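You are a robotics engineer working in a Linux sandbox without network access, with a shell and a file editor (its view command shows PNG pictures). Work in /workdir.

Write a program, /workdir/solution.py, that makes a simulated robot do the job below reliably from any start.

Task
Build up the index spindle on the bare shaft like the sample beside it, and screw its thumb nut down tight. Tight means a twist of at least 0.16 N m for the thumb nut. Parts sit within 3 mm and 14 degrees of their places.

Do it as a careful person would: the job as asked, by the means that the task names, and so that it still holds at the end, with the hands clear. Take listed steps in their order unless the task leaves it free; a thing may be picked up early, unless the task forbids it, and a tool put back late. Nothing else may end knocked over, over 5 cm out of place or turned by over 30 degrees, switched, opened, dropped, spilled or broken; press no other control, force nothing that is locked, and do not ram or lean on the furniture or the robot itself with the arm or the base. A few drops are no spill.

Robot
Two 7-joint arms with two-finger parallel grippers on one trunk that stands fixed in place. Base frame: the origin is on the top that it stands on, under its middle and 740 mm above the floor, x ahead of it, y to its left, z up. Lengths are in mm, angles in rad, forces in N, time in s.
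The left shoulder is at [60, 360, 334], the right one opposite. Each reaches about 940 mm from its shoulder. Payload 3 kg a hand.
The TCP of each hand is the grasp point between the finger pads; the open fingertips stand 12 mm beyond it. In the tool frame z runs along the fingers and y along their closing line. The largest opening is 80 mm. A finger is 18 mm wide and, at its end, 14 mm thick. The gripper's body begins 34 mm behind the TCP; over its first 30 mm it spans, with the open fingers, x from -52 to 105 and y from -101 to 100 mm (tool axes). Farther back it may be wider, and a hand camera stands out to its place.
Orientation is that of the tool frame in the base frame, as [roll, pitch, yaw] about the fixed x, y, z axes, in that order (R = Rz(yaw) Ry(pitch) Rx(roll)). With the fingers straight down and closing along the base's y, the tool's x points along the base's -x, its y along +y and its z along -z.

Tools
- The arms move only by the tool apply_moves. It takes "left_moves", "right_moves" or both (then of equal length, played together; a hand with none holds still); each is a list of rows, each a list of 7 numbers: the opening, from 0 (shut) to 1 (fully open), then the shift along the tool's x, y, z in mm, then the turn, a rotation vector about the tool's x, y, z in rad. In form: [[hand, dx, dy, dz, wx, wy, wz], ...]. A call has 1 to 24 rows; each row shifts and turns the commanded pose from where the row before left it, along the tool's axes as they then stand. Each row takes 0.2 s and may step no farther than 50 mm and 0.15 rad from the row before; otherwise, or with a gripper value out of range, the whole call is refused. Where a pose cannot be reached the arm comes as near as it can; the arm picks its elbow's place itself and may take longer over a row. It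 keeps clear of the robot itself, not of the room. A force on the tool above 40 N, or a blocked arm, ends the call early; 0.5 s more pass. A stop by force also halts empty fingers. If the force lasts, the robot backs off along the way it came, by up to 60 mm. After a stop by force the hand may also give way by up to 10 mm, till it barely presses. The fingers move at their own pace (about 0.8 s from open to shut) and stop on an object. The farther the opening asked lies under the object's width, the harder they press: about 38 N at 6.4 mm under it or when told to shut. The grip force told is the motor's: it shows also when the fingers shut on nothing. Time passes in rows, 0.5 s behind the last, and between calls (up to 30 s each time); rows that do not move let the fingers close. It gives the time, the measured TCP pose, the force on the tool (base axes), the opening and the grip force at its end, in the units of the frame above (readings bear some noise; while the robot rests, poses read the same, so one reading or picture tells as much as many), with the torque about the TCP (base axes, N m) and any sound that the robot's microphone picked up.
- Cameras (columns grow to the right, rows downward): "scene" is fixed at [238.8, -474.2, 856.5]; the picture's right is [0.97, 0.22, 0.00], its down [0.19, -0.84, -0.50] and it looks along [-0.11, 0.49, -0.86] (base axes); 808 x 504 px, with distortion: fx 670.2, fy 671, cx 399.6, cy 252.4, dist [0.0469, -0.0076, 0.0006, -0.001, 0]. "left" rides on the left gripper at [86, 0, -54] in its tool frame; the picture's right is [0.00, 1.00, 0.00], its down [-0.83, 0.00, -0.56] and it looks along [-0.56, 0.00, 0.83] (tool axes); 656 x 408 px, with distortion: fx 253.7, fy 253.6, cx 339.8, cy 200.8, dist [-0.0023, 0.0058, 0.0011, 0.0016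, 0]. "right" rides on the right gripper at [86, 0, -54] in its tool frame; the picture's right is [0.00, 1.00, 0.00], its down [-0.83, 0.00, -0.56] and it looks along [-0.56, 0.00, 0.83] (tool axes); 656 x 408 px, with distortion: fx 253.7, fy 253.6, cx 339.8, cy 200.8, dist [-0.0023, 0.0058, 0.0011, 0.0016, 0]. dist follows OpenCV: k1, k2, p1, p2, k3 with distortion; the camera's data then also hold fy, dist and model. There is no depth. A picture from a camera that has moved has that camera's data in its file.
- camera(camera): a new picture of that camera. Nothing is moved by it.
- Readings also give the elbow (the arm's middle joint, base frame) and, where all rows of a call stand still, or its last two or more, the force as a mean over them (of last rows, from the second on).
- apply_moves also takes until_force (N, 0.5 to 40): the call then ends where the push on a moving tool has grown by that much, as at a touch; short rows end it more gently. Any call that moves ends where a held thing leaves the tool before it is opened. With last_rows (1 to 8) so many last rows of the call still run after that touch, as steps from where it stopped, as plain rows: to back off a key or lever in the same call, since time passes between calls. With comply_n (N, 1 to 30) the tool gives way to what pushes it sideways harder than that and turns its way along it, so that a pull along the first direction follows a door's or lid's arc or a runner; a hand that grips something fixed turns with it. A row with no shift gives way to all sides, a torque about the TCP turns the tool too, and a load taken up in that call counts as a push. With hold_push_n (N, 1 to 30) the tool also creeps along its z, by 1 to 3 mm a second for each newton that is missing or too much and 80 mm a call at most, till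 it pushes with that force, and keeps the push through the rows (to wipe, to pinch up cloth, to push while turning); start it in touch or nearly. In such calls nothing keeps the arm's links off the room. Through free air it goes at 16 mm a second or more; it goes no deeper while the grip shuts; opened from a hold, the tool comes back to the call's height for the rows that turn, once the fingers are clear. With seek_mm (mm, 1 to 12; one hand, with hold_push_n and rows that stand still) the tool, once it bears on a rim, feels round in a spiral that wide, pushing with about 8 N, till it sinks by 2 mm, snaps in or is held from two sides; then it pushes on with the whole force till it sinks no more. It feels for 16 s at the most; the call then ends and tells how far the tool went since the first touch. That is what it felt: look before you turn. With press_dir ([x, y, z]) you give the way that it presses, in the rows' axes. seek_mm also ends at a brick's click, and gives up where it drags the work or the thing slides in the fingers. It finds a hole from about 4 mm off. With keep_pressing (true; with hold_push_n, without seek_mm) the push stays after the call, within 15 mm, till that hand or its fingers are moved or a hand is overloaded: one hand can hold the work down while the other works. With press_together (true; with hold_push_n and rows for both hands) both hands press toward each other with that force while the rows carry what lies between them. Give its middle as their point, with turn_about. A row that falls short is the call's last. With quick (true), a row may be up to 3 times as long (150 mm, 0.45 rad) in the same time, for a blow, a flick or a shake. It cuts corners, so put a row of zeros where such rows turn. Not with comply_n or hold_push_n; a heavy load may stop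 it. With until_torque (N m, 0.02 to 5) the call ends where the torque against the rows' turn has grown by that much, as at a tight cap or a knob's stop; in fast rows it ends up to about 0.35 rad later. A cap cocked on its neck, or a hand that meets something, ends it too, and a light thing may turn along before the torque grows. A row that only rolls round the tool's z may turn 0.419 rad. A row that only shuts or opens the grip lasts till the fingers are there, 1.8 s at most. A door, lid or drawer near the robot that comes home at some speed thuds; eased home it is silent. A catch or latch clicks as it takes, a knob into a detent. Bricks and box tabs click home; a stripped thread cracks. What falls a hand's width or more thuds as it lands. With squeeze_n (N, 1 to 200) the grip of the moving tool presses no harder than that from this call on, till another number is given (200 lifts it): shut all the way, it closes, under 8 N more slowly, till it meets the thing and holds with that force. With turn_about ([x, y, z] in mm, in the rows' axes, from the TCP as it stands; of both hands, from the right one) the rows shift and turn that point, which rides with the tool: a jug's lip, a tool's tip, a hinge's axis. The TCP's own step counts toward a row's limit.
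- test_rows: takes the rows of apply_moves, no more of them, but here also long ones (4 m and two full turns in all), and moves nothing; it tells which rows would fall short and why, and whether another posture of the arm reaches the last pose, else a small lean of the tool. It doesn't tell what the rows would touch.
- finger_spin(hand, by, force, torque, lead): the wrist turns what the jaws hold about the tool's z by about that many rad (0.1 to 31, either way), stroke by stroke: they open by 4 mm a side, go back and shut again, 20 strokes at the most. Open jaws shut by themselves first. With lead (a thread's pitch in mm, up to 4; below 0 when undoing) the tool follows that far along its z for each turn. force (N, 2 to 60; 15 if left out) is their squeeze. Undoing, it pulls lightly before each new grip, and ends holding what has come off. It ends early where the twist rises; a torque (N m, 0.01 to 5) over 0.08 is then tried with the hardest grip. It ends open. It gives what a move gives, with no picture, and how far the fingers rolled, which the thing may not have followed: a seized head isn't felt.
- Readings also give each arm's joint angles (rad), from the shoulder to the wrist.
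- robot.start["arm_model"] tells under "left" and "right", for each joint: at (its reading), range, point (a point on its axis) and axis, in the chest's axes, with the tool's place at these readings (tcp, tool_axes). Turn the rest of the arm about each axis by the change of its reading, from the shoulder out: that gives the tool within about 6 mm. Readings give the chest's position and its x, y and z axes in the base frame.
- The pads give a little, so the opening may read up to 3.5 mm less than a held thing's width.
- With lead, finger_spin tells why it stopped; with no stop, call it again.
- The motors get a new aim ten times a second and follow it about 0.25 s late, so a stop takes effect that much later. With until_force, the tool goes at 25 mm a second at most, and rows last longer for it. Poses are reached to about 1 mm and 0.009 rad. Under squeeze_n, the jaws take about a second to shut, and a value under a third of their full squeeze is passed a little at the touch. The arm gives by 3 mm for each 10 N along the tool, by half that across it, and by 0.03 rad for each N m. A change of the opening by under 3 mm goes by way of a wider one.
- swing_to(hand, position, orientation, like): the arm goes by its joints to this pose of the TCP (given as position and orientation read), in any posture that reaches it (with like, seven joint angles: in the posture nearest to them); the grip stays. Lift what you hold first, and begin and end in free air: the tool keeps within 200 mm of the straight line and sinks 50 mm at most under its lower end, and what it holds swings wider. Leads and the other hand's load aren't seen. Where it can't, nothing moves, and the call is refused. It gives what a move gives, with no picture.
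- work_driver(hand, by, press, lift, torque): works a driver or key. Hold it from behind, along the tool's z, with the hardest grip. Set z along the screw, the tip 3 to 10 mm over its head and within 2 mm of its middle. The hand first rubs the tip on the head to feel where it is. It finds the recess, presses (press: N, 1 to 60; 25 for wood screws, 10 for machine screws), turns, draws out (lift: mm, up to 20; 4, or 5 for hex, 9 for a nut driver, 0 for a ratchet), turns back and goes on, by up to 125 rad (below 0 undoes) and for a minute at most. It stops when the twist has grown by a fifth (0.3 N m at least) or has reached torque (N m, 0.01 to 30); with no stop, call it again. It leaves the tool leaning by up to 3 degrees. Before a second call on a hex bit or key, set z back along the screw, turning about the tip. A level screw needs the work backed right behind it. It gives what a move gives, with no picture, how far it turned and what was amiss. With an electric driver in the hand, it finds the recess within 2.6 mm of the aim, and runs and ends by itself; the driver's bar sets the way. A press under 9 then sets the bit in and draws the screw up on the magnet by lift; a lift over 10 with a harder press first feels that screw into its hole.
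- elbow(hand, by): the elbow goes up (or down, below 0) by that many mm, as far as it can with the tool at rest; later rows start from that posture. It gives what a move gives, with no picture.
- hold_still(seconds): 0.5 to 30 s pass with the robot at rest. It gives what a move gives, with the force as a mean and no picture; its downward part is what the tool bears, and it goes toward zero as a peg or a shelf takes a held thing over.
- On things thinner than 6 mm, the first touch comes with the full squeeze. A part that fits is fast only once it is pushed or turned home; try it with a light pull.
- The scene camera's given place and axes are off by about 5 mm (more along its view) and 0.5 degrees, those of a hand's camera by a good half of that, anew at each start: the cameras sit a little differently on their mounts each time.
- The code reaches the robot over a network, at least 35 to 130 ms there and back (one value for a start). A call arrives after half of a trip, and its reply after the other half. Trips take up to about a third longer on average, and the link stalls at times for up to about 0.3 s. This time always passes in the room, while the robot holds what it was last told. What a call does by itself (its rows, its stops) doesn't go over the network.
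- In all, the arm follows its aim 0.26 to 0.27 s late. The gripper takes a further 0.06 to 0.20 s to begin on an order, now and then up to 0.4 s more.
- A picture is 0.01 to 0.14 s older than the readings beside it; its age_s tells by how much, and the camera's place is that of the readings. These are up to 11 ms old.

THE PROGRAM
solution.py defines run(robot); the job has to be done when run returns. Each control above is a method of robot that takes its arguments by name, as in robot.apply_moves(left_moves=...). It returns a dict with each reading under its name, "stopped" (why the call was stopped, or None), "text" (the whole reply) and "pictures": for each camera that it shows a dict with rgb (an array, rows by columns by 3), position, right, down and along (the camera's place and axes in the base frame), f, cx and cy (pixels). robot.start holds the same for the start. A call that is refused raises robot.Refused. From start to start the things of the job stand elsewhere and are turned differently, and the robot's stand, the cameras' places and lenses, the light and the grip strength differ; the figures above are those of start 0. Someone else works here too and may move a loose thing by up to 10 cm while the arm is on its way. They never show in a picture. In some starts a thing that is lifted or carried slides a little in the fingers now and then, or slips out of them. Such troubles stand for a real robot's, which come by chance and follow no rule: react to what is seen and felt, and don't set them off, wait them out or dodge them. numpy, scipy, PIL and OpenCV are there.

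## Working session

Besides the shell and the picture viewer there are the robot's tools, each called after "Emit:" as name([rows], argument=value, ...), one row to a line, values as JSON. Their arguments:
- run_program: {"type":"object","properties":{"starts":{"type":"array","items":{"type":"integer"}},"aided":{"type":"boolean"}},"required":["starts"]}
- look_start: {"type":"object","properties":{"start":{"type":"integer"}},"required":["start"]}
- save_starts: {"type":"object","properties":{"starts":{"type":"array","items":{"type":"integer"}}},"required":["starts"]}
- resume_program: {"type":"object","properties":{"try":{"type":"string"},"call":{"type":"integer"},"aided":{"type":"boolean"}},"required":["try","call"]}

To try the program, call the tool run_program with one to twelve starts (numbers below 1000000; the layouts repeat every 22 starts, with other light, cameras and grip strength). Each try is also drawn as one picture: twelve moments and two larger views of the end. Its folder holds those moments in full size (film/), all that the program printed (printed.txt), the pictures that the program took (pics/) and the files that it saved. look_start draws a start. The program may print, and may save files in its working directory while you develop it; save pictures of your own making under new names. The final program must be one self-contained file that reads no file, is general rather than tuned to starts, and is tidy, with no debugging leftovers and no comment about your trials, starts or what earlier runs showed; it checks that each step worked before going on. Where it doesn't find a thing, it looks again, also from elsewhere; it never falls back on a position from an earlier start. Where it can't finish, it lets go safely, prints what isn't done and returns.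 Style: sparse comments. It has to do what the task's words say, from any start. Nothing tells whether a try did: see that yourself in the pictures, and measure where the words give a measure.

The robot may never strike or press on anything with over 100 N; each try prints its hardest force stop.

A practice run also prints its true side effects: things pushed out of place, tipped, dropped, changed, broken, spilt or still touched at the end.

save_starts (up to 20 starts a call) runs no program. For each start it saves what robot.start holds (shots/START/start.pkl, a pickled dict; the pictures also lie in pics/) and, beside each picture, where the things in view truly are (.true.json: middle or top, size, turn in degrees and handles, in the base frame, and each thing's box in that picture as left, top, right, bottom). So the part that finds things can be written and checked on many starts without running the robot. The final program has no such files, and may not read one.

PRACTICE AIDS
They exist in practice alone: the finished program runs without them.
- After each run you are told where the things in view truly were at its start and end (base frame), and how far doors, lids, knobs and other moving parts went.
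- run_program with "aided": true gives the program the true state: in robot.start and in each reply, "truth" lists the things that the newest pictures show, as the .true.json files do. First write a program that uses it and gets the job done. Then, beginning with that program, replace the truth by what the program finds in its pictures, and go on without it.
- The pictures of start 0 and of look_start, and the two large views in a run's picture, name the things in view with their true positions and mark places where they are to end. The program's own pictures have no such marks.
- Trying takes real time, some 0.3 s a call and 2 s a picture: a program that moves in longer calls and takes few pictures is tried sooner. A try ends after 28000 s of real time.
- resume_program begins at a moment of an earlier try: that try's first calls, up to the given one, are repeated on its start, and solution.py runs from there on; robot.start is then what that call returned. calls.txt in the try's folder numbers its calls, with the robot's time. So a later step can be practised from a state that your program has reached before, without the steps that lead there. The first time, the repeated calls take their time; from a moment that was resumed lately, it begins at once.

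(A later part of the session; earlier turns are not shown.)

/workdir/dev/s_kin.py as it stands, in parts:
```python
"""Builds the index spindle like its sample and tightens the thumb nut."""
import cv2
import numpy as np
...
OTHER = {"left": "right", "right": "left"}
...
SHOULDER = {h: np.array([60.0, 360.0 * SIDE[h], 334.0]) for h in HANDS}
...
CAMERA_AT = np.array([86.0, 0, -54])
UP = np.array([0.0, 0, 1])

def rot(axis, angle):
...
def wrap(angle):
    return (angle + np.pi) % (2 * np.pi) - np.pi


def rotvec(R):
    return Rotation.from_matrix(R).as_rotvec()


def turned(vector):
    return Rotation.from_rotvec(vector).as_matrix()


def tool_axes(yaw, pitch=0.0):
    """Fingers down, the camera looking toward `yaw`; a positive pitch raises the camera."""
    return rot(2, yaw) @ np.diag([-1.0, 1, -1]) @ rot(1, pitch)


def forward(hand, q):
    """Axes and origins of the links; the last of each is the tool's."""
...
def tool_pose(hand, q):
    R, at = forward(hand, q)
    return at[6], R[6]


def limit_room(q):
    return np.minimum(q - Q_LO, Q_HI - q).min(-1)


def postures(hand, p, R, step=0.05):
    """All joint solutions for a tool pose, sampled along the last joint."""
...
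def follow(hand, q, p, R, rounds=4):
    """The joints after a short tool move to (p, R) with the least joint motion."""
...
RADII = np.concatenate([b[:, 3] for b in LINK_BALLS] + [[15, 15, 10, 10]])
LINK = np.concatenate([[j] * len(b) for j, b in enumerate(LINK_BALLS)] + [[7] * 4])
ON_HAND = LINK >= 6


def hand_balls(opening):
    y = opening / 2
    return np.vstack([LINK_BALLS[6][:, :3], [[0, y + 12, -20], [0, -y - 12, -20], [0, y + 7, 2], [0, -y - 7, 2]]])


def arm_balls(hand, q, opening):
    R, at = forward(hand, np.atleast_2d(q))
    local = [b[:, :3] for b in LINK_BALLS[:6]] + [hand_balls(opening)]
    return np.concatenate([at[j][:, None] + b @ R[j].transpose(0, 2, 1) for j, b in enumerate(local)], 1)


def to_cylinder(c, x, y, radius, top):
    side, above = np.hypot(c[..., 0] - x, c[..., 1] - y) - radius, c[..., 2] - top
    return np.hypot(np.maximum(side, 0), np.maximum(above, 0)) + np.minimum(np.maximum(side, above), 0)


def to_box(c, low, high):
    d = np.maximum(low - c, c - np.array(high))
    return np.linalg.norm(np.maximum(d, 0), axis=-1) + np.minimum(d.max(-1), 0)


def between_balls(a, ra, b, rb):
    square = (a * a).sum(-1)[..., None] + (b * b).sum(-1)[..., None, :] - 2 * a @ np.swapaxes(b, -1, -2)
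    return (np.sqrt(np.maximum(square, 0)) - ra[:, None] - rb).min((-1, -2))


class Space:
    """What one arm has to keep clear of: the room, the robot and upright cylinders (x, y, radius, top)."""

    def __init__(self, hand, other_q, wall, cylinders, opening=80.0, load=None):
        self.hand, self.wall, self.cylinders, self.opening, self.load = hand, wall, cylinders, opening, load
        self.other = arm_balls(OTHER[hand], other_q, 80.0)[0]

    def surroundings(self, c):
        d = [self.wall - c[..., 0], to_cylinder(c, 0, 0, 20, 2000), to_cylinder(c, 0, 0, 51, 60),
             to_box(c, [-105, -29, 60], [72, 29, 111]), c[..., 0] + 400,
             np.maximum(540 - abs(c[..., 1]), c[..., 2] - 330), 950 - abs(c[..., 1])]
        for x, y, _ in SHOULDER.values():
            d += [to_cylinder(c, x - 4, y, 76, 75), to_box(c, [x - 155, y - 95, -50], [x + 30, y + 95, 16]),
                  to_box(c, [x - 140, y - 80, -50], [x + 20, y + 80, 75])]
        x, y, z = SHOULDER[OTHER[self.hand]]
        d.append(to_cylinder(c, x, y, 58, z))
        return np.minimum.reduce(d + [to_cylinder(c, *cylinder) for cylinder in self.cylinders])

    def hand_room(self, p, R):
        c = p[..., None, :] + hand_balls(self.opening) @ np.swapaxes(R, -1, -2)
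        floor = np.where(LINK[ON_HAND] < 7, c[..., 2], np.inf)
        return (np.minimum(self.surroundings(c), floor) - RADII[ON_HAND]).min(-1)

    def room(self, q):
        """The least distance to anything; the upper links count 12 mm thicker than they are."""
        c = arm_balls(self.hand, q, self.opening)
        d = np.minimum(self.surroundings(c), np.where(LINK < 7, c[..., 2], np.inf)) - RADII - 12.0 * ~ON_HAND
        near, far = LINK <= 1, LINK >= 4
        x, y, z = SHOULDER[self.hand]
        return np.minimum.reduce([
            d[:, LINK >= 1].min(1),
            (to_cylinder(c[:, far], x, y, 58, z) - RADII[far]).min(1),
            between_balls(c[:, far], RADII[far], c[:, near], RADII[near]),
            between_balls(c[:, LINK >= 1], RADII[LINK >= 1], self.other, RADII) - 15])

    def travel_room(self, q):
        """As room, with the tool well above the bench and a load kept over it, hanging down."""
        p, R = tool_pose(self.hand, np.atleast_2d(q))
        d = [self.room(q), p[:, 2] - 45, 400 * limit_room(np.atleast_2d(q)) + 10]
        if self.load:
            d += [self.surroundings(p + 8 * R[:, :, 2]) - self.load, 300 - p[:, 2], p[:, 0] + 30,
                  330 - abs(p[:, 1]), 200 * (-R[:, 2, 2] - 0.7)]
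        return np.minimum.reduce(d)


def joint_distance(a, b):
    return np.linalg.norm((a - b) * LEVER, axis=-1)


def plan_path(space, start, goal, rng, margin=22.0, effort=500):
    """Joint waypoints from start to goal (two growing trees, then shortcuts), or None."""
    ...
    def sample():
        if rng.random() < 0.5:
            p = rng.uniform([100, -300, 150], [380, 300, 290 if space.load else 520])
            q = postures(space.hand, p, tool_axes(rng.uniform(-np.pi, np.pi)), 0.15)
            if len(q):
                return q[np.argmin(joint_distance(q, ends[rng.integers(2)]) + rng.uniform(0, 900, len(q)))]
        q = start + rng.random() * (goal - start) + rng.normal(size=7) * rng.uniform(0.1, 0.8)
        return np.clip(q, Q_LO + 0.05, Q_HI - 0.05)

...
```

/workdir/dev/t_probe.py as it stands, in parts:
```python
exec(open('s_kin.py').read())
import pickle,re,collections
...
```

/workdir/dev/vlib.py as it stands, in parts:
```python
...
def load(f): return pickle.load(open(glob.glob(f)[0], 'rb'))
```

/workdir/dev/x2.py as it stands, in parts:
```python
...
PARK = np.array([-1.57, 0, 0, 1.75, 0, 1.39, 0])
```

```bash
cd /workdir/dev; python3 - <<'E'
s=open('s_kin.py').read()
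s=s.replace('''def to_cylinder(c, x, y, radius, top):
    side, above = np.hypot(c[..., 0] - x, c[..., 1] - y) - radius, c[..., 2] - top
    return np.hypot(np.maximum(side, 0), np.maximum(above, 0)) + np.minimum(np.maximum(side, above), 0)
''','''def to_post(c, x, y, radius, top, half=(0, 0), yaw=0.0):
    """Distance to an upright cylinder, or to a slab with the given half sides and rounded by `radius`."""
    across = c[..., :2] - (x, y)
    if any(half):
        across = np.maximum(abs(across @ rot(2, yaw)[:2, :2]) - half, 0)
    side, above = np.hypot(across[..., 0], across[..., 1]) - radius, c[..., 2] - top
    return np.hypot(np.maximum(side, 0), np.maximum(above, 0)) + np.minimum(np.maximum(side, above), 0)
''').replace('to_cylinder','to_post').replace('upright cylinders (x, y, radius, top)','the things (see to_post)').replace('cylinders','things').replace('for cylinder in','for thing in').replace('*cylinder','*thing')
s=s.replace('''    def __init__(self, hand, other_q, wall, things, opening=80.0, load=None):
        self.hand, self.wall, self.things, self.opening, self.load = hand, wall, things, opening, load
''','''    def __init__(self, hand, other_q, wall, things, opening=80.0):
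        self.hand, self.wall, self.things, self.opening = hand, wall, things, opening
''')
s=s.replace('''        """As room, with the tool well above the bench and a load kept over it, hanging down."""
        p, R = tool_pose(self.hand, np.atleast_2d(q))
        d = [self.room(q), p[:, 2] - 45, 400 * limit_room(np.atleast_2d(q)) + 10]
        if self.load:
            d += [self.surroundings(p + 8 * R[:, :, 2]) - self.load, 300 - p[:, 2], p[:, 0] + 30,
                  330 - abs(p[:, 1]), 200 * (-R[:, 2, 2] - 0.7)]
        return np.minimum.reduce(d)
''','''        """As room, with the tool well above the bench and the joints off their limits."""
        return np.minimum.reduce([self.room(q), tool_pose(self.hand, q)[0][:, 2] - 45, 400 * limit_room(q) + 10])
''').replace('290 if space.load else 520','520')
open('s_kin.py','w').write(s)
E
cat > s_plan.py <<'E'


def trace(poses, step=20.0, turn=0.12):
    """Evenly spaced poses along the straight legs between the given ones."""
    out = [poses[0]]
    for (a, A), (b, B) in zip(poses, poses[1:]):
        w = rotvec(A.T @ B)
        n = int(max(np.linalg.norm(b - a) / step, np.linalg.norm(w) / turn)) + 1
        out += [(a + (b - a) * t, A @ turned(w * t)) for t in np.arange(1, n + 1) / n]
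    return out


def plain_postures(hand, p, R):
    """Solutions with neither the upper arm nor the wrist twisted round, thinned out."""
    q = postures(hand, p, R, 0.017)
    q = q[(abs(q[:, 2]) < 2.1) & (abs(q[:, 4]) < 1.9) & (q[:, 0] > -1.0) & (limit_room(q) > 0.04)]
    return q[np.unique(np.round(q[:, [0, 2, 4]] / 0.2), axis=0, return_index=True)[1]]


BEST_MERIT = 36.5


def rate(space, poses, q=None, merit=BEST_MERIT):
    """Follows the poses from each posture (by default from all): the first and last joints and the merits."""
    poses = trace(poses)
    nothing = np.empty((0, 7)), np.empty((0, 7)), np.empty(0)
    if space.hand_room(*map(np.array, zip(*poses))).min() < 1:
        return nothing
    first = q = plain_postures(space.hand, *poses[0]) if q is None else np.atleast_2d(q)
    merit = np.broadcast_to(merit, len(q))
    for pose in poses:
        if not np.isfinite(merit).any():
            return nothing
        q = follow(space.hand, q, *pose, 2)
        room, slack = space.room(q), limit_room(q)
        twist = np.maximum(abs(q[:, 2]) - 1.2, 0) + np.maximum(abs(q[:, 4]) - 1.0, 0)
        here = (np.minimum(1.5 * room, 18) + 0.15 * np.minimum(room, 40) + 50 * np.minimum(slack, 0.25)) - 8 * twist
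        here = np.minimum(here, np.minimum(4 * room, 250 * slack - 5))
        merit = np.where((room > 1) & (slack > 0.04), np.minimum(merit, here), -np.inf)
    return first, q, merit


# ---------------------------------------------------------------- the things

TIP, SHOULDER_TOP, COLLAR_TOP = 112.0, 97.0, 36.0
BASE_HALF, BASE_TOP = (40.0, 50.0), 20.0
HOVER, CARRY = 50.0, TIP + 14
PALM_LIMIT = TIP - 29


@dataclass(eq=False)
class Part:
    name: str
    colour: str
    radius: float  # of the body that the fingers hold
    rim: float  # of the widest edge
    height: float
    tips: float  # how far the fingertips stay above the underside
    bore: float
    keyed: bool
    seat: float = 0.0
    at: np.ndarray = None  # middle of the underside, once seen
    flat: float = None  # where the bore's flat faces, once seen
    fitted: bool = False

    @property
    def opening(self):
        return 2 * self.radius + 16

    def shapes(self):
        x, y, z = self.at
        return [(x, y, self.radius, z + self.height), (x, y, self.rim, z + 3)]


def sample_parts():
    """The sample's parts, from the bottom up."""
    parts = [Part("pulley", "grey", 19.0, 19.5, 20, 7.0, 6.4, True),
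             Part("disc", "grey", 12.0, 27.5, 14, 4.5, 6.4, True),
             Part("spacer", "blue", 11.0, 11.0, 14, 3.0, 6.4, False),
             Part("flag", "red", 12.0, 28.0, 14, 4.5, 6.4, True),
             Part("nut", "yellow", 14.0, 14.0, 14, 3.0, 4.25, False)]
    for n, part in enumerate(parts):
        part.seat = COLLAR_TOP + sum(below.height for below in parts[:n])
    return parts


def grasp_pose(part, R):
    p = part.at - 6 * R[:, 2]
    p[2] = part.at[2] + part.tips - 12 * R[2, 2] + 9 * abs(R[2, 0])
    return p, R


def backed(pose, by=HOVER):
    return pose[0] - by * pose[1][:, 2], pose[1]


def at_height(pose, z):
    return np.array([*pose[0][:2], z]), pose[1]


def moved_with(pose, source, target, turn):
    """The tool's pose when the part that it holds has gone from source to target and turned."""
    return target + rot(2, turn) @ (pose[0] - source), rot(2, turn) @ pose[1]


@dataclass
class Plan:
    merit: float
    hand: str
    axes: np.ndarray
    joints: np.ndarray  # at the hover pose
    target: np.ndarray  # the part's seat, or a spot on the bench where it can be taken anew
    turn: float

    @property
    def direct(self):
        return self.target[2] > 0


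class Bench:
    """What is known of the work place, and the ways that follow from it."""

    def __init__(self):
        self.parts = sample_parts()
        self.wall = 445.0
        self.spindle = self.sample = None  # x, y and the way that the shaft's flat faces

    def things(self, without=None, shaft=True):
        if self.spindle is None or self.sample is None:
            return [(200, 0, 0, TIP + 10, (250, 450))]
        (x, y, yaw), (u, v, way) = self.spindle, self.sample
        things = [(x, y, 0, BASE_TOP + 2, BASE_HALF, yaw), (x, y, 18, COLLAR_TOP),
                  (u, v, 5, BASE_TOP + 8, BASE_HALF, way), (u, v, 32, TIP - 24), (u, v, 18, TIP + 2)]
        things += [(x, y, 6, TIP)] * shaft
        return things + [s for part in self.parts if part.at is not None and part is not without for s in part.shapes()]

    def space(self, hand, opening, without=None, shaft=True):
        return Space(hand, PARK, self.wall, self.things(without, shaft), opening)

    def free_spots(self, part):
        """Clear places in the open part of the bench, between the spindle and the wall."""
        middle = np.array([(self.spindle[0] + self.wall) / 2 - 20, 0, 0])
        spots = middle + np.mgrid[-60:41:20, -200:201:20, :1].reshape(3, -1).T
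        clear = np.minimum.reduce([to_post(spots, *thing) for thing in self.things(part)]) - part.rim
        cost = np.linalg.norm(spots - middle, axis=1) + 8 * np.maximum(45 - clear, 0)
        cost += 8 * np.maximum(125 - np.linalg.norm(spots[:, :2] - self.spindle[:2], axis=1), 0)
        return spots[np.argsort(cost)]

    def seat(self, part):
        return np.array([*self.spindle[:2], part.seat])

    def ways(self, part, hand, R, direct, q=None):
        """The plans for taking the part with these tool axes."""
        space = self.space(hand, part.opening, part)
        grasp = grasp_pose(part, R)
        up = at_height(backed(grasp), CARRY + grasp[0][2])
        first, last, merit = rate(space, [backed(grasp), grasp, backed(grasp), up], q)
        if not np.isfinite(merit).any():
            return
        target = self.seat(part) if direct else self.free_spots(part)[0]
        bound = direct and part.keyed and part.flat is not None
        for turn in [wrap(self.spindle[2] - part.flat)] if bound else (0.0, 1.4, -1.4):
            down = moved_with(grasp, part.at, target, turn)
            over = at_height(down, up[0][2])
            _, joints, so_far = rate(space, [up, over], last, merit)
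            if direct:
                down = at_height(down, max(down[0][2], PALM_LIMIT))
            ending = [over, down, backed(down, 60)]
            total = rate(self.space(hand, part.opening, part, not direct), ending, joints, so_far)[2]
            for k in np.flatnonzero(np.isfinite(total)):
                yield Plan(total[k] - 0.5 * abs(turn), hand, R, first[k], target, turn)
            if len(total) and total.max() > merit.max() - 2:
                return

    def plan(self, part, joints, may_go_direct=True):
        """The best way to take the part, from the arms' present joints, or None."""
        kinds = [(22 * abs(pitch) + 9 * (not direct) + 3 * (joint_distance(joints[hand], PARK) < 300), hand, pitch, direct)
                 for hand in HANDS for pitch in (0.0, 0.25, -0.25, 0.45, -0.42, 0.65)
                 for direct in (True, False) if not direct or (may_go_direct and 0 <= pitch < 0.3)]
        best, best_score = None, -np.inf
        for cost, hand, pitch, direct in sorted(kinds):
            if BEST_MERIT - cost < best_score + 6:
                break
            for yaw in np.radians(np.arange(0, 360, 12)):
                for plan in self.ways(part, hand, tool_axes(yaw, pitch), direct):
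                    score = plan.merit - cost - 0.002 * joint_distance(plan.joints, joints[hand])
                    if score > best_score:
                        best, best_score = plan, score
        return best
E
sed -i 's/^import cv2$/from dataclasses import dataclass\n\nimport cv2/; s/^UP = np.array(\[0.0, 0, 1\])$/UP = np.array([0.0, 0, 1])\nPARK = np.array([-1.57, -0.2, 0, 1.95, 0, 1.39, 0])/' s_kin.py
cat > t_plan.py <<'E'
exec(open('s_kin.py').read()+open('s_plan.py').read())
import json, time, sys
np.set_printoptions(suppress=True, precision=2, linewidth=200)
def bench(i):
    T = json.load(open(f'../shots/{i}/pics/000_scene.true.json'))['things']; by = T[-1]['centre'][1]
    b = Bench(); b.wall=448; b.spindle=np.array([155.,by,np.pi]); b.sample=np.array([268.,by+255,np.pi])
    for t in T[:-1]:
        n = t['name'].split()[-1]; c = np.array(t['centre']); a = np.radians(t['yaw'] - 90)
        if n == 'flag': c[:2] += 8 * np.array([np.cos(a), np.sin(a)])
        c[2]=0; p=next(p for p in b.parts if p.name==n); p.at=c; p.flat=a
    return b
if __name__=='__main__':
  print(tool_pose('left',PARK), tool_pose('right',PARK)[0])
  for i in map(int,sys.argv[1:]):
    b=bench(i); J={'left':PARK,'right':np.array([0.43,-0.45,0.17,2.48,0.08,1.11,0.55])}
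    out=[]
    for p in b.parts:
        if p.at is None: continue
        for k in range(3):
            t=time.time(); pl=b.plan(p,J)
            if pl is None: out.append(f'{p.name} NONE {time.time()-t:.0f}s'); break
            out.append(f'{p.name} {pl.hand[0]} m{pl.merit:.0f} p{np.arcsin(pl.axes[2,0]):.2f} {"" if pl.direct else "STAGE"} {time.time()-t:.0f}s')
            J={pl.hand:pl.joints,OTHER[pl.hand]:PARK}
            p.at=pl.target; p.flat+=pl.turn
            if pl.direct: break
    print(i,' | '.join(out),flush=True)
E
(OMP_NUM_THREADS=1 python3 t_plan.py 0 1 2 3 4 5 6 7 8 9 10 > /tmp/a.txt 2>&1 &) ; OMP_NUM_THREADS=1 timeout 560 python3 t_plan.py 20 18 19 21 11 12 13 14 15 16 17; cat /tmp/a.txt
```

```text
(array([ 60.4 , 858.96, 465.96]), array([[-0., -1.,  0.],
       [-1.,  0.,  0.],
       [-0.,  0., -1.]])) [  60.4  -858.96  465.96]
20 pulley l m33 p0.00 STAGE 15s | pulley r m33 p0.25  41s | disc r m32 p0.25  33s | spacer NONE 3s | flag r m31 p0.00  29s | nut r m31 p0.00  2s
18 disc l m32 p0.00  15s | spacer r m27 p0.00  69s | flag r m13 p-0.25 STAGE 28s | flag l m29 p0.00  48s | nut l m25 p-0.42 STAGE 9s | nut l m30 p0.00  19s
19 pulley r m30 p0.45 STAGE 27s | pulley r m32 p0.00  20s | disc r m26 p0.25  2s | spacer r m28 p0.00  67s | flag r m29 p0.00  20s | nut l m33 p0.00 STAGE 19s | nut r m31 p0.00  46s
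(array([ 60.4 , 858.96, 465.96]), array([[-0., -1.,  0.],
       [-1.,  0.,  0.],
       [-0.,  0., -1.]])) [  60.4  -858.96  465.96]
0 pulley l m29 p0.00  3s | disc l m32 p0.00  8s | spacer l m30 p-0.25 STAGE 11s | spacer l m29 p0.00  20s | flag r m26 p0.00  8s | nut r m29 p0.00  24s
1 pulley l m28 p0.00  56s | disc l m31 p0.00  11s | spacer l m28 p0.00  40s | flag r m30 p0.00  5s | nut l m30 p0.25  9s
2 pulley l m32 p0.25  47s | disc l m31 p0.25  61s | spacer r m28 p0.00  8s | flag r m31 p0.00  8s | nut r m30 p0.00  34s
```

```bash
cd /workdir/dev; pkill -f t_plan.py; python3 - <<'E'
s=open('s_kin.py').read()
a=s.index('class Space:'); b=s.index('def joint_distance')
s=s[:a]+'''class Space:
    """What one arm has to keep clear of: the room, the robot and the things (see to_post)."""

    def __init__(self, hand, other_q, wall, things, opening):
        self.hand, self.wall, self.things, self.opening = hand, wall, things, opening
        other = arm_balls(OTHER[hand], other_q, 80.0)[0]
        near = abs(other[:, 1]) < 560
        self.other, self.other_radii = other[near], RADII[near]

    def cell(self, c):
        """Distance to the wall, the robot's post, the other arm's column and the room's far sides."""
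        x, y, z = SHOULDER[OTHER[self.hand]]
        return np.minimum.reduce([
            self.wall - c[..., 0], c[..., 0] + 400, np.maximum(540 - abs(c[..., 1]), c[..., 2] - 330),
            950 - abs(c[..., 1]), to_post(c, *POLE), to_box(c, *PLATE), to_post(c, x, y, 58, z)])

    def hand_room(self, p, R):
        c = p[..., None, :] + hand_balls(self.opening) @ np.swapaxes(R, -1, -2)
        d = [self.cell(c), np.where(LINK[ON_HAND] < 7, c[..., 2], np.inf)]
        return (np.minimum.reduce(d + [to_post(c, *post) for post in FEET + self.things]) - RADII[ON_HAND]).min(-1)

    def arm_room(self, q):
        """The least distance of the arm above the hand to anything, with some allowance."""
        c = arm_balls(self.hand, q, self.opening)
        upper, near, far = (LINK >= 1) & ~ON_HAND, LINK <= 1, LINK >= 4
        x, y, z = SHOULDER[self.hand]
        return np.minimum.reduce([
            (np.minimum(self.cell(c[:, upper]), c[:, upper, 2] - 100) - RADII[upper]).min(1) - 8,
            (to_post(c[:, far], x, y, 58, z) - RADII[far]).min(1),
            between_balls(c[:, far], RADII[far], c[:, near], RADII[near]),
            between_balls(c[:, LINK >= 2], RADII[LINK >= 2], self.other, self.other_radii) - 15])

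    def travel_room(self, q):
        """The least distance to anything, with the tool well above the bench and the joints off their limits."""
        p, R = tool_pose(self.hand, q)
        return np.minimum.reduce([self.hand_room(p, R), self.arm_room(q), p[:, 2] - 45, 400 * limit_room(q) + 10])


'''+s[b:]
s=s.replace('''ON_HAND = LINK >= 6
''','''ON_HAND = LINK >= 6
POLE, PLATE = (0, 0, 20, 2000), ([-105, -29, 60], [72, 29, 111])
FEET = [(0, 0, 51, 60)] + [post for x, y, _ in SHOULDER.values() for post in (
    (x - 4, y, 76, 75), (x - 62, y, 0, 16, (93, 95)), (x - 60, y, 0, 75, (80, 80)))]
''')
open('s_kin.py','w').write(s)
s=open('s_plan.py').read()
a=s.index('BEST_MERIT = '); b=s.index('# ------')
s=s[:a]+'''AMPLE = 20.0


def rate(space, poses, q=None, merit=AMPLE, least=1.0):
    """Follows the poses from the postures q (by default from all). Gives the first and last joints and
    the merit, about the least room in mm, which is -inf for the postures that don't come up to `least`."""
    poses = trace(poses)
    hand_room = space.hand_room(*map(np.array, zip(*poses))).min()
    if q is None:
        q = plain_postures(space.hand, *poses[0]) if 2 * hand_room >= least else np.empty((0, 7))
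    first, q = q, q.copy()
    merit = np.minimum(merit, np.full(len(q), 2 * hand_room))
    for pose in poses:
        merit[merit < least] = -np.inf
        alive = np.isfinite(merit)
        if not alive.any():
            break
        j = q[alive] = follow(space.hand, q[alive], *pose, 2)
        twist = np.maximum(abs(j[:, 2]) - 1.2, 0) + np.maximum(abs(j[:, 4]) - 1.0, 0)
        merit[alive] = np.minimum.reduce([merit[alive], space.arm_room(j), 140 * limit_room(j) - 5, 24 - 12 * twist])
    return first, q, np.where(merit < least, -np.inf, merit)


'''+s[b:]
a=s.index('    def ways(')
s=s[:a]+'''    def ways(self, part, hand, R, direct, least, q=None):
        """The plans for taking the part with these tool axes."""
        space = self.space(hand, part.opening, part)
        grasp = grasp_pose(part, R)
        up = at_height(backed(grasp), CARRY + grasp[0][2])
        first, last, merit = rate(space, [backed(grasp), grasp, backed(grasp), up], q, least=least)
        if not np.isfinite(merit).any():
            return
        target = self.seat(part) if direct else self.free_spots(part)[0]
        bound = direct and part.keyed and part.flat is not None
        for turn in [wrap(self.spindle[2] - part.flat)] if bound else (0.0, 1.4, -1.4):
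            down = moved_with(grasp, part.at, target, turn)
            over = at_height(down, up[0][2])
            if direct:
                down = at_height(down, max(down[0][2], PALM_LIMIT))
            _, joints, total = rate(space, [up, over], last, merit, least)
            ending = self.space(hand, part.opening, part, shaft=not direct)
            total = rate(ending, [over, down, backed(down)], joints, total, least)[2]
            for k in np.flatnonzero(np.isfinite(total)):
                yield Plan(total[k], hand, R, first[k], target, turn)
            least = max(least, total.max() + 1.5)
            if least > merit.max():
                return

    def plan(self, part, joints, may_go_direct=True):
        """A good way to take the part, near the arms' present joints if possible, or None."""
        kinds = [(12 * abs(pitch) + 9 * (not direct) + 4 * is_parked(joints[hand]), hand, pitch, direct)
                 for hand in HANDS for pitch in (0.0, 0.25, -0.25, 0.45, -0.42, 0.65)
                 for direct in (True, False) if not direct or (may_go_direct and 0 <= pitch < 0.3)]
        best, best_score = None, -np.inf
        for cost, hand, pitch, direct in sorted(kinds):
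            now = tool_pose(hand, joints[hand])[1]
            options = [tool_axes(yaw, pitch) for yaw in np.radians(np.arange(0, 360, 10))]
            for R in sorted(options, key=lambda R: -np.trace(now.T @ R)):
                least = max(1.0, best_score + cost + 2)
                if least > AMPLE:
                    break
                for plan in self.ways(part, hand, R, direct, least):
                    score = plan.merit - cost - 0.0005 * joint_distance(plan.joints, joints[hand])
                    if score > best_score:
                        best, best_score = plan, score
        return best
'''
s=s.replace('''AMPLE = 20.0
''','''def is_parked(q):
    return joint_distance(q, PARK) < 200


AMPLE = 20.0
''')
open('s_plan.py','w').write(s)
E
(OMP_NUM_THREADS=1 python3 t_plan.py 0 1 2 3 4 5 6 7 8 9 10 > /tmp/a.txt 2>&1 &) ; OMP_NUM_THREADS=1 timeout 560 python3 t_plan.py 20 18 19 21 11 12 13 14 15 16 17; sleep 5; cat /tmp/a.txt
```

```text
(array([ 60.4 , 858.96, 465.96]), array([[-0., -1.,  0.],
       [-1.,  0.,  0.],
       [-0.,  0., -1.]])) [  60.4  -858.96  465.96]
20 pulley l m16 p0.25  5s | disc l m17 p0.25  8s | spacer NONE 4s | flag r m20 p0.00  11s | nut r m20 p0.00  0s
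18 disc l m20 p0.00  3s | spacer r m18 p0.00  4s | flag r m7 p-0.25 STAGE 6s | flag l m20 p0.00  6s | nut l m15 p-0.42 STAGE 2s | nut l m20 p0.00  0s
19 pulley r m20 p0.45 STAGE 7s | pulley r m19 p0.00  0s | disc r m11 p0.25  1s | spacer r m18 p0.00  0s | flag r m16 p0.00  2s | nut l m18 p0.00 STAGE 4s | nut r m20 p0.00  12s
21 pulley r m20 p0.00  0s | disc r m17 p0.00  3s | spacer r m4 p0.25  2s | flag r m20 p0.00  0s | nut l m15 p0.25  7s
11 pulley l m20 p0.00  1s | disc l m20 p0.00  0s | spacer l m18 p0.00  0s | flag r m18 p0.00  1s | nut l m20 p0.00  2s
12 pulley l m20 p0.00  2s | disc l m20 p0.00  0s | spacer l m18 p0.00  3s | flag r m20 p0.25  2s | nut r m20 p0.00  0s
13 pulley l m20 p0.25  1s | disc l m20 p0.25  1s | spacer l m18 p0.00  0s | flag l m15 p0.25  3s | nut l m20 p0.00  0s
14 pulley r m20 p-0.42 STAGE 5s | pulley r m19 p0.00  0s | disc l m20 p0.25  7s | spacer r m18 p0.25  1s | flag r m20 p0.00  0s | nut r m17 p0.25  2s
15 pulley r m17 p0.25  6s | disc l m19 p-0.25 STAGE 6s | disc r m20 p0.25  12s | spacer r m6 p0.00  3s | flag r m20 p0.00  1s | nut r m19 p0.00  0s
16 pulley l m20 p0.00  1s | disc l m20 p0.00  1s | spacer l m20 p0.25  2s | flag r m17 p0.00  3s | nut l m20 p0.00  1s
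17 pulley l m10 p0.25  9s | disc r m19 p0.25  19s | spacer r m18 p0.00  1s | flag r m20 p0.00  1s | nut l m17 p0.25  20s
(array([ 60.4 , 858.96, 465.96]), array([[-0., -1.,  0.],
       [-1.,  0.,  0.],
       [-0.,  0., -1.]])) [  60.4  -858.96  465.96]
0 pulley l m13 p0.00  2s | disc l m20 p0.00  1s | spacer l m14 p0.25  1s | flag r m16 p0.00  2s | nut r m17 p0.00  3s
1 pulley r m16 p0.25  9s | disc l m20 p0.00  5s | spacer l m18 p0.00  0s | flag r m18 p0.00  2s | nut l m14 p0.25  2s
2 pulley l m16 p0.00  6s | disc l m20 p0.25  2s | spacer r m18 p0.00  1s | flag r m20 p0.00  0s | nut r m17 p0.00  5s
3 pulley l m20 p0.00 STAGE 13s | pulley r m20 p0.25  13s | disc l m20 p0.00 STAGE 8s | disc r m18 p0.00  8s | spacer r m15 p0.25  2s | flag r m13 p0.25  2s | nut r m20 p0.00  0s
4 pulley r m20 p0.00  0s | disc l m14 p0.25  6s | spacer l m20 p-0.42 STAGE 1s | spacer r m18 p0.00  11s | flag r m20 p0.25  2s | nut r m19 p0.00  0s
5 pulley l m20 p0.00  6s | disc l m20 p0.00  0s | spacer NONE 2s | flag l m6 p0.65 STAGE 6s | flag l m20 p0.00  1s | nut l m17 p0.00  2s
6 pulley r m11 p0.25  3s | disc r m20 p0.25  4s | spacer r m3 p0.00  2s | flag r m13 p0.00  1s | nut l m20 p0.00 STAGE 4s | nut r m20 p0.00  15s
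7 pulley l m20 p0.00  4s | disc l m20 p0.00  1s | spacer l m17 p0.25  6s | flag r m19 p0.25  4s | nut r m16 p0.00  2s
8 pulley l m20 p0.00  2s | disc l m16 p0.00  0s | spacer r m18 p0.00  8s | flag r m17 p0.00  3s | nut l m20 p0.00  2s
9 pulley r m18 p0.00  2s | disc l m16 p0.00  1s | spacer l m16 p0.25  4s | flag l m20 p0.00  1s | nut l m20 p0.00  0s
```

```bash
cd /workdir/dev
cat > s_arm.py <<'E'


# ---------------------------------------------------------------- moving

class Stuck(Exception):
    """The job can't go on."""


class Arms:
    """The robot's controls and its latest readings."""

    def __init__(self, robot):
        self.robot, self.readings = robot, dict(robot.start)
        self.opening = {hand: 80.0 for hand in HANDS}
        self.rng = np.random.default_rng(0)

    def call(self, control, **arguments):
        reply = getattr(self.robot, control)(**arguments)
        self.readings.update(reply)
        return reply

    def read(self, hand, name):
        return np.array(self.readings[f"{hand}_{name}"], float)

    def joints(self, hand):
        return self.read(hand, "joint angles")

    def pose(self, hand):
        return self.read(hand, "position"), Rotation.from_euler("xyz", self.read(hand, "orientation")).as_matrix()

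    def miss(self, hand, pose):
        p, R = self.pose(hand)
        return np.linalg.norm(p - pose[0]) + 50 * np.linalg.norm(rotvec(R.T @ pose[1]))

    def move(self, hand, pose, step=25.0, **options):
        """Goes straight to the pose; false if it was stopped or fell short."""
        poses = trace([self.pose(hand), pose], step)
        rows = [[self.opening[hand] / 80, *(A.T @ (b - a)).tolist(), *rotvec(A.T @ B).tolist()]
                for (a, A), (b, B) in zip(poses, poses[1:])]
        for n in range(0, len(rows), 24):
            if self.call("apply_moves", **{f"{hand}_moves": rows[n:n + 24]}, **options)["stopped"]:
                return False
        return self.miss(hand, pose) < 6

    def settle(self, hand, pose):
        """Goes to the pose and takes out what is left of the error."""
        arrived = self.move(hand, pose, 15.0)
        for _ in range(2):
            if arrived and self.miss(hand, pose) > 0.5:
                arrived = self.move(hand, pose)
        return arrived

    def grip(self, hand, opening):
        self.opening[hand] = opening = float(min(opening, 80))
        self.call("apply_moves", **{f"{hand}_moves": [[opening / 80, 0, 0, 0, 0, 0, 0]] * 3})
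        return self.read(hand, "grip_width")

    def swing(self, space, q):
        hand = space.hand
        p, R = tool_pose(hand, q)
        try:
            stopped = self.call("swing_to", hand=hand, position=p.tolist(), like=q.tolist(),
                                orientation=Rotation.from_matrix(R).as_euler("xyz").tolist())["stopped"]
        except self.robot.Refused:
            free = rate(space, [self.pose(hand), (p, R)], self.joints(hand)[None])[2][0] > 0
            stopped = not (free and self.move(hand, (p, R)))
        return not stopped and joint_distance(self.joints(hand), q) < 130

    def travel(self, hand, goal, bench):
        """Brings an empty hand to a posture, round everything that is known."""
        space = Space(hand, self.joints(OTHER[hand]), bench.wall, bench.things(), self.opening[hand])
        for stride in (500, 250, 250, 120):
            path = plan_path(space, self.joints(hand), goal, self.rng)
            if path and all(self.swing(space, q) for a, b in zip(path, path[1:])
                            for q in np.linspace(a, b, int(joint_distance(a, b) / stride) + 2)[1:]):
                return True
        return False
E
cat > d_job.py <<'E'

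import pickle, time
np.set_printoptions(suppress=True, precision=2, linewidth=200)
def viewing_pose(target, distance, yaw, pitch):
    R = tool_axes(yaw, pitch)
    return target - R @ (CAMERA_AT + distance * np.array([-0.56, 0, 0.83])), R

class Job:
    def __init__(self, robot):
        self.arms, self.bench, self.n, self.cal = Arms(robot), Bench(), 0, set()
        self.T = {}; self.note(robot.start)
    def note(self, o):
        for t in o.get('truth', []): self.T[t['name'].split()[-1]] = t
    def log(self, *a): print('%.0f' % self.arms.readings['time_s'], *a)
    def look(self, cam, tag):
        o = self.arms.call('camera', camera=cam); self.note(o); p = dict(o['pictures'][cam])
        p['rgb'] = cv2.imencode('.png', p['rgb'])[1]
        pickle.dump(dict(pic=p, tag=tag, cam=cam, T=dict(self.T), st={k: v for k, v in self.arms.readings.items() if k != 'pictures'}), open(f'p{self.n:03d}_{tag}.pkl', 'wb')); self.n += 1
        return {t['name'].split()[-1] for t in o['truth']}
    def true(self, part):
        t = self.T[part.name]; c = np.array(t['centre'], float); a = np.radians(t['yaw'] - 90)
        if part.name == 'flag': c[:2] += 8 * np.array([np.cos(a), np.sin(a)])
        c[2] -= part.height / 2
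        return c, a
    def joints(self): return {h: self.arms.joints(h) for h in HANDS}
    def go_view(self, hand, poses):
        space = self.bench.space(hand, self.arms.opening[hand])
        q = np.concatenate([plain_postures(hand, *pose) for pose in poses])
        if not len(q): return False
        room = space.travel_room(q)
        twist = np.maximum(abs(q[:, 2]) - 1.2, 0) + np.maximum(abs(q[:, 4]) - 1.0, 0)
        k = np.argmax(30 * np.minimum(room, 30) - 500 * twist - joint_distance(q, self.arms.joints(hand)))
        ok = room[k] > 10 and self.arms.travel(hand, q[k], self.bench)
        if not ok: self.log('no view', hand, room[k])
        return ok
    def use(self, hand):
        o = OTHER[hand]
        if not is_parked(self.arms.joints(o)):
            if not self.arms.travel(o, PARK, self.bench): raise Stuck('park')
            self.log('parked', o, self.arms.joints(o))
    def calibrate(self, hand):
        self.cal.add(hand); self.arms.grip(hand, 80)
        for k, (yaw, z) in enumerate(((0, 160), (90, 230), (180, 160), (270, 230))):
            if self.go_view(hand, [(np.array([*self.bench.spindle[:2], z]), tool_axes(np.radians(yaw + d), p)) for d in (-30, 0, 30) for p in (0, .25)]):
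                self.look(hand, f'cal{hand}')
    def survey(self):
        self.use('right')
        for t in ((200, -170), (230, 0), (200, 170)):
            if self.go_view('right', [viewing_pose(np.array([*t, 0.]), 340, y, .45) for y in np.radians(np.arange(0, 360, 30))]):
                self.look('right', 'survey'); self.look('scene', 'scene')
        by = self.T['base']['centre'][1]
        self.bench.spindle = np.array([155., by, np.pi]); self.bench.sample = np.array([268., by + 255, np.pi]); self.bench.wall = 448
        for part in self.bench.parts: part.at = self.true(part)[0]; part.at[2] = 0
        self.calibrate('right')
    def held(self, part, hand):
        c, a = self.true(part); p, R = self.arms.pose(hand)
        return R.T @ (c - p), R.T @ rot(2, a)
    def fit(self, part):
        arms, bench = self.arms, self.bench
        for attempt in range(8):
            t0 = time.process_time(); plan = bench.plan(part, self.joints())
            if plan is None: raise Stuck('no plan ' + part.name)
            hand = plan.hand
            self.log(part.name, part.at, hand, 'merit %.0f pitch %.2f' % (plan.merit, np.arcsin(plan.axes[2, 0])), 'direct' if plan.direct else plan.target, '%.0fs' % (time.process_time() - t0))
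            self.use(hand)
            if hand not in self.cal: self.calibrate(hand)
            arms.grip(hand, part.opening)
            if not arms.travel(hand, plan.joints, bench): self.log('TRAVEL FAILED'); continue
            self.look(hand, part.name + '_hover')
            old = part.at; part.at, part.flat = self.true(part); part.at[2] = 0
            for o in bench.parts:
                if not o.fitted and o is not part:
                    c = self.true(o)[0]; c[2] = 0
                    if np.linalg.norm(c - o.at) > 5: self.log('OTHER MOVED', o.name, o.at, c)
                    o.at = c
            if self.T[part.name]['tilt'] > 5: raise Stuck('tilted %s' % self.T[part.name])
            if np.linalg.norm(old - part.at) > 15: self.log('MOVED', old, part.at); continue
            plan = max(bench.ways(part, hand, plan.axes, plan.direct, max(1, min(plan.merit - 4, 10)), arms.joints(hand)[None]), key=lambda p: p.merit, default=None)
            if plan is None: continue
            grasp = grasp_pose(part, plan.axes)
            arms.settle(hand, backed(grasp, 25))
            if not arms.move(hand, grasp, 8, until_force=8): self.log('BLOCKED', arms.readings['text'][-200:]); arms.move(hand, backed(grasp)); continue
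            miss = arms.miss(hand, grasp)
            w = arms.grip(hand, 0); self.look(hand, part.name + '_shut')
            h0 = self.held(part, hand); self.log(' grip w %.1f f %.0f miss %.1f' % (w, arms.read(hand, 'finger_force'), miss), h0[0], 'tilt', self.T[part.name]['tilt'])
            def check(tag):
                self.look(hand, part.name + '_' + tag); h = self.held(part, hand); w2 = arms.read(hand, 'grip_width')
                if np.linalg.norm(h[0] - h0[0]) > 1.8 or self.T[part.name]['tilt'] > 1 or abs(w2 - w) > .5 or np.linalg.norm(rotvec(h[1] @ h0[1].T)) > .04:
                    self.log(' SLID', tag, h[0] - h0[0], np.degrees(rotvec(h[1] @ h0[1].T)), 'w', w2, self.T[part.name], arms.readings['text'].split('chest axes')[-1][60:300])
                return h, w2 > w - 4
            def lost():
                arms.grip(hand, part.opening); self.look('scene', 'lost'); self.look(hand, 'lost'); self.log(' LOST', self.T[part.name])
                part.at, part.flat = self.true(part); part.at[2] = 0
            up = at_height(backed(grasp), CARRY + grasp[0][2])
            ok = arms.move(hand, backed(grasp), 15) and arms.move(hand, up, 20)
            if not ok: self.log(' lift stopped', arms.readings['stopped'])
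            h, ok = check('up')
            if not ok: lost(); continue
            down = moved_with(grasp, part.at, plan.target, plan.turn); over = at_height(down, up[0][2])
            if not arms.move(hand, over, 20): self.log(' carry stopped', arms.readings['stopped'], arms.miss(hand, over))
            h, ok = check('over')
            if not ok: lost(); continue
            if not plan.direct:
                arms.move(hand, at_height(down, down[0][2] + 15)); arms.move(hand, at_height(down, down[0][2] - 2), 4, until_force=4)
                arms.grip(hand, part.opening); arms.move(hand, backed(down)); self.look(hand, part.name + '_staged'); part.at, part.flat = self.true(part); part.at[2] = 0
                continue
            if np.linalg.norm(h[0] - h0[0]) < 1.8: h = ((h[0] + h0[0]) / 2, h[1])
            R = down[1]; p = plan.target - R @ h[0]
            near = at_height((p, R), p[2] + TIP + 4 - part.seat); arms.settle(hand, near); miss = arms.miss(hand, near)
            h, ok = check('near')
            if not ok: lost(); continue
            end = at_height((p, R), max(p[2] - 3, PALM_LIMIT))
            ok = arms.move(hand, end, 4, until_force=6)
            self.look(hand, part.name + '_down')
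            self.log(' down', ok, 'miss %.1f' % miss, 'bottom %.1f' % (arms.pose(hand)[0] + R @ h[0])[2], 'true', self.true(part)[0], 'F', arms.read(hand, 'ft_force'))
            arms.grip(hand, part.opening); self.look(hand, part.name + '_rel')
            arms.move(hand, at_height(backed(arms.pose(hand), 20), 150)); self.look(hand, part.name + '_after')
            part.at = plan.target; part.fitted = True; self.log(' after', self.true(part)[0], self.T[part.name]['yaw'], self.T[part.name]['tilt'])
            return hand
        raise Stuck('attempts')
    def tighten(self, hand):
        arms, bench = self.arms, self.bench; nut = bench.parts[-1]
        p = np.array([*bench.spindle[:2], 105 + 3 + 12.])
        R = arms.pose(hand)[1]; R = tool_axes(np.arctan2(-R[1, 0], -R[0, 0]))
        arms.settle(hand, (p + 30 * UP, R)); arms.settle(hand, (p, R))
        for k in range(5):
            o = arms.call('finger_spin', hand=hand, by=20, force=15, torque=.3, lead=1.25); self.look(hand, 'spin')
            self.log(' spin', arms.pose(hand)[0], o.get('fingers rolled'), o.get('strokes'), o['stopped'], self.true(nut)[0], self.T['nut']['yaw'], o.get('sound'))
            if o['stopped']: break
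        arms.move(hand, at_height(arms.pose(hand), 170)); self.look(hand, 'end')
def run(robot):
    job = Job(robot)
    try:
        job.survey()
        for part in job.bench.parts: hand = job.fit(part)
        job.tighten(hand)
    except Stuck as e: print('STUCK', e)
E
sed -i 's/kinds = \[(12 \* abs(pitch)/kinds = [(20 * abs(pitch)/; s/^PARK = .*/PARK = np.array([-1.57, 0.2, 0, 1.5, 0, 1.44, 0])/' s_plan.py s_kin.py
python3 -c "
exec(open('s_kin.py').read()); print(tool_pose('left',PARK)[0], Space('left',PARK,448,[],80).travel_room(PARK[None]))
for q in ([-1.57,.15,0,1.9,0,.8,0],[-1.57,.15,0,1.9,0,.5,0],[-1.57,.15,0,1.8,0,.5,0]):
    q=np.array(q);print(tool_pose('left',q)[0], Space('left',PARK,448,[],80).travel_room(q[None]), forward('left',q)[1][4])
"
```

```text
[ 60.49642492 983.39332908 452.78729585] [-95.30726878]
[  60.51870726 1011.37472931  357.31460353] [-106.33125119] [ 60.40420087 867.58154945 530.27849662]
[  60.55429671 1056.06673029  407.53358196] [-131.83373689] [ 60.40420087 867.58154945 530.27849662]
[  60.57005379 1075.85392966  465.29817615] [-145.14296302] [ 60.41094959 876.05634931 568.61275195]
```

```bash
cd /workdir/dev; sed -i 's/950 - abs/1000 - abs/' s_kin.py; python3 -c "
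exec(open('s_kin.py').read())
for q in ([-1.57,.1,0,1.85,0,1.6,0],[-1.57,.1,0,1.75,0,1.6,0],[-1.57,.1,0,1.8,0,1.5,0]):
    q=np.array(q);print(tool_pose('left',q)[0], Space('left',q,448,[],80).travel_room(q[None]), forward('left',q)[1][4])
"
sed -i 's/^PARK = .*/PARK = np.array([-1.57, 0.1, 0, 1.75, 0, 1.6, 0])/' s_kin.py
cat s_kin.py s_plan.py s_arm.py d_job.py > ../solution.py
```

```text
[ 60.39772408 859.44821998 349.75057515] [-13.55804599] [ 60.39887659 860.89549363 574.6747966 ]
[ 60.41927874 886.51581941 389.71858528] [-17.9728422] [ 60.40254401 865.50091632 613.66360882]
[ 60.42672525 895.86688916 371.49678007] [-15.70781624] [ 60.40109848 863.68566653 594.11162291]
```

Emit:
run_program(starts=[1,2], aided=true)

```text
start 1: the program ran to its end; ended at 325 s after 266 calls; force stops 0; side effects: none; picture: runs/013_start1/film.png
truly, at the start (base frame, mm): toothed pulley middle [235.0, 69.0, 10.0], turned 19.0 degrees; slotted disc middle [347.0, -16.0, 7.0], turned 33.0 degrees; shaft spacer middle [187.0, -174.0, 7.0], turned -140.0 degrees; sensor flag middle [159.0, 214.0, 7.0], turned -68.0 degrees; thumb nut middle [130.0, -229.0, 7.0], turned 86.0 degrees; spindle base middle [155.0, 0.0, 56.0], turned -90.0 degrees
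truly, at the end (base frame, mm): toothed pulley middle [155.0, 0.0, 46.0], turned -91.0 degrees; slotted disc middle [155.0, 0.0, 63.0], turned -90.0 degrees; shaft spacer middle [155.0, 0.0, 77.0], turned -61.0 degrees; sensor flag middle [163.0, 0.0, 90.0], turned -90.0 degrees; thumb nut middle [130.0, -229.0, 7.0], turned 86.0 degrees; spindle base middle [155.0, 0.0, 56.0], turned -90.0 degrees
10 parked left [-1.41  0.1  -0.17  1.75  0.01  1.6  -0.01]
31 pulley [235.  69.   0.] right merit 18 pitch 0.00 direct 3s
46 pulley [235.  69.   0.] left merit 17 pitch 0.00 direct 6s
71 parked right [-1.38  0.1  -0.2   1.75  0.02  1.6  -0.01]
108  grip w 36.5 f 28 miss 0.9 [-0.32  0.01 19.4 ] tilt 0
121  down True miss 0.8 bottom 64.6 true [155.   0.  64.] F [-1.8 -3.8 -0.9]
124  after [155.   0.  36.] -90.0 0
124 disc [347. -16.   0.] left merit 20 pitch 0.00 direct 0s
144  grip w 22.7 f 28 miss 1.8 [ 1.73 -0.21 17.  ] tilt 0
157  down True miss 1.1 bottom 66.0 true [155.   0.  66.] F [-0.2  0.1 -0.1]
160  after [155.   0.  56.] -90.0 0
160 spacer [ 187. -174.    0.] left merit 18 pitch 0.00 direct 3s
173  grip w 20.7 f 28 miss 0.6 [-0.43  0.2  14.8 ] tilt 0
185  down False miss 0.6 bottom 69.7 true [155.   0.  70.] F [0.4 1.3 0.4]
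188  after [155.   0.  70.] -61.0 0
188 flag [151.58 211.     0.  ] right merit 18 pitch 0.00 direct 1s
199 parked left [-1.44  0.1  -0.14  1.75  0.01  1.6  -0.01]
226  grip w 22.6 f 28 miss 1.2 [-0.35 -0.05 16.2 ] tilt 0
237  down False miss 1.1 bottom 83.0 true [155.  -0.  83.] F [-2.6  1.6  0.8]
241  after [155.  -0.  83.] -90.0 0
241 nut [ 130. -229.    0.] left merit 10 pitch 0.00 direct 1s
258 parked right [-1.54  0.1  -0.04  1.75  0.    1.6  -0.01]
283 TRAVEL FAILED
283 nut [ 130. -229.    0.] left merit 10 pitch 0.00 direct 1s
290 TRAVEL FAILED
290 nut [ 130. -229.    0.] left merit 10 pitch 0.00 direct 1s
296 TRAVEL FAILED
296 nut [ 130. -229.    0.] left merit 10 pitch 0.00 direct 1s
302 TRAVEL FAILED
302 nut [ 130. -229.    0.] left merit 10 pitch 0.00 direct 1s
307 TRAVEL FAILED
307 nut [ 130. -229.    0.] left merit 10 pitch 0.00 direct 1s
313 TRAVEL FAILED
313 nut [ 130. -229.    0.] left merit 10 pitch 0.00 direct 1s
319 TRAVEL FAILED
319 nut [ 130. -229.    0.] left merit 10 pitch 0.00 direct 1s
325 TRAVEL FAILED
STUCK attempts

start 2: the program ran to its end; ended at 424 s after 214 calls; force stops 0; side effects: none; picture: runs/013_start2/film.png
truly, at the start (base frame, mm): toothed pulley middle [221.0, -146.0, 10.0], turned 48.0 degrees; slotted disc middle [269.0, 90.0, 7.0], turned 66.0 degrees; shaft spacer middle [144.0, 191.0, 7.0], turned 148.0 degrees; sensor flag middle [201.0, 182.0, 7.0], turned -84.0 degrees; thumb nut middle [290.0, -41.0, 7.0], turned 3.0 degrees; spindle base middle [155.0, 50.0, 56.0], turned -90.0 degrees
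truly, at the end (base frame, mm): toothed pulley middle [155.0, 50.0, 46.0], turned -91.0 degrees; slotted disc middle [155.0, 50.0, 63.0], turned -91.0 degrees; shaft spacer middle [155.0, 50.0, 77.0], turned 148.0 degrees; sensor flag middle [163.0, 49.0, 90.0], turned -90.0 degrees; thumb nut middle [155.0, 50.0, 105.0], turned 3.0 degrees; spindle base middle [155.0, 50.0, 56.0], turned -90.0 degrees
8 parked left [-1.52  0.1  -0.05  1.75  0.    1.6  -0.  ]
28 pulley [ 221. -146.    0.] left merit 16 pitch 0.00 direct 7s
49 parked right [-1.38  0.1  -0.19  1.75  0.01  1.6  -0.01]
81 pulley [ 221. -146.    0.] left merit 16 pitch 0.00 direct 2s
99  grip w 36.0 f 25 miss 1.8 [-1.64  0.23 17.8 ] tilt 0
112  down True miss 1.1 bottom 64.7 true [155.  50.  65.] F [ 0.3  0.8 -1. ]
115  after [155.  50.  36.] -91.0 0
115 disc [269.  90.   0.] left merit 15 pitch 0.00 direct 1s
124 disc [269.  90.   0.] left merit 14 pitch 0.00 direct 1s
136  grip w 23.4 f 25 miss 1.4 [-0.89  0.02 15.5 ] tilt 0
150  down True miss 0.7 bottom 68.9 true [155.  50.  69.] F [-0.3 -3.7 -0.7]
153  after [155.  50.  56.] -91.0 0
153 spacer [144. 191.   0.] right merit 18 pitch 0.00 direct 1s
166 parked left [-1.46  0.1  -0.11  1.75  0.01  1.6  -0.01]
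195  grip w 20.9 f 25 miss 2.1 [-1.42 -0.03 14.6 ] tilt 0
206  down False miss 0.7 bottom 69.7 true [155.  50.  70.] F [0.2 0.2 0.5]
209  after [155.  50.  70.] 148.0 0
209 flag [193.04 181.16   0.  ] right merit 20 pitch 0.00 direct 0s
219  grip w 22.4 f 25 miss 2.5 [ 0.11 -0.25 17.3 ] tilt 0
229  down False miss 1.0 bottom 82.8 true [155.    50.14  83.  ] F [-0.5 -0.1  0. ]
232  after [155.    50.14  83.  ] -91.0 0
232 nut [290. -41.   0.] right merit 18 pitch 0.00 direct 0s
241  grip w 26.7 f 25 miss 0.6 [ 0.22 -0.28 14.7 ] tilt 0
251  down False miss 0.7 bottom 104.5 true [155.  50. 105.] F [ 4.   1.9 -2.2]
254  after [155.  50. 105.] 2.0 0
323  spin [155.2  50.3 116.5] 18.151 7 None [155.  50. 101.] 39.0 None
385  spin [154.9  49.8 112.7] 15.708 6 None [155.  50.  98.] -146.0 None
422  spin [155.6  50.  111.9] 5.149 4 the twist at the wrist rose to the torque asked for [155.  50.  98.] 3.0 None
```

```bash
cd /workdir; tail -32 runs/013_start1/calls.txt | cut -c1-330; sed -n 95,112p runs/013_start1/calls.txt | cut -c1-250
```

```text
202 288.5 s apply_moves
203 289.5 s apply_moves
204 292.0 s apply_moves
205 293.0 s apply_moves
206 293.9 s apply_moves
207 294.8 s apply_moves
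208 295.8 s apply_moves
209 297.9 s apply_moves
210 298.9 s apply_moves
211 299.8 s apply_moves
212 300.7 s apply_moves
213 301.7 s apply_moves
214 303.5 s apply_moves
215 304.5 s apply_moves
216 305.4 s apply_moves
217 306.4 s apply_moves
218 307.3 s apply_moves
219 309.3 s apply_moves
220 310.3 s apply_moves
221 311.4 s apply_moves
222 312.4 s apply_moves
223 313.3 s apply_moves
224 315.4 s apply_moves
225 316.3 s apply_moves
226 317.2 s apply_moves
227 318.2 s apply_moves
228 319.1 s apply_moves
229 321.7 s apply_moves
230 322.6 s apply_moves
231 323.6 s apply_moves
232 324.5 s apply_moves
233 325.4 s apply_moves
95 140.6 s apply_moves
96 142.2 s apply_moves
97 143.8 s apply_moves
98 143.9 s camera
99 145.3 s apply_moves
100 146.8 s apply_moves
101 146.9 s camera
102 151.2 s apply_moves
103 151.3 s camera
104 152.1 s apply_moves
105 153.0 s apply_moves
106 153.9 s apply_moves
107 154.0 s camera
108 157.2 s apply_moves
109 157.3 s camera
110 158.8 s apply_moves
111 158.9 s camera
112 160.2 s apply_moves
```

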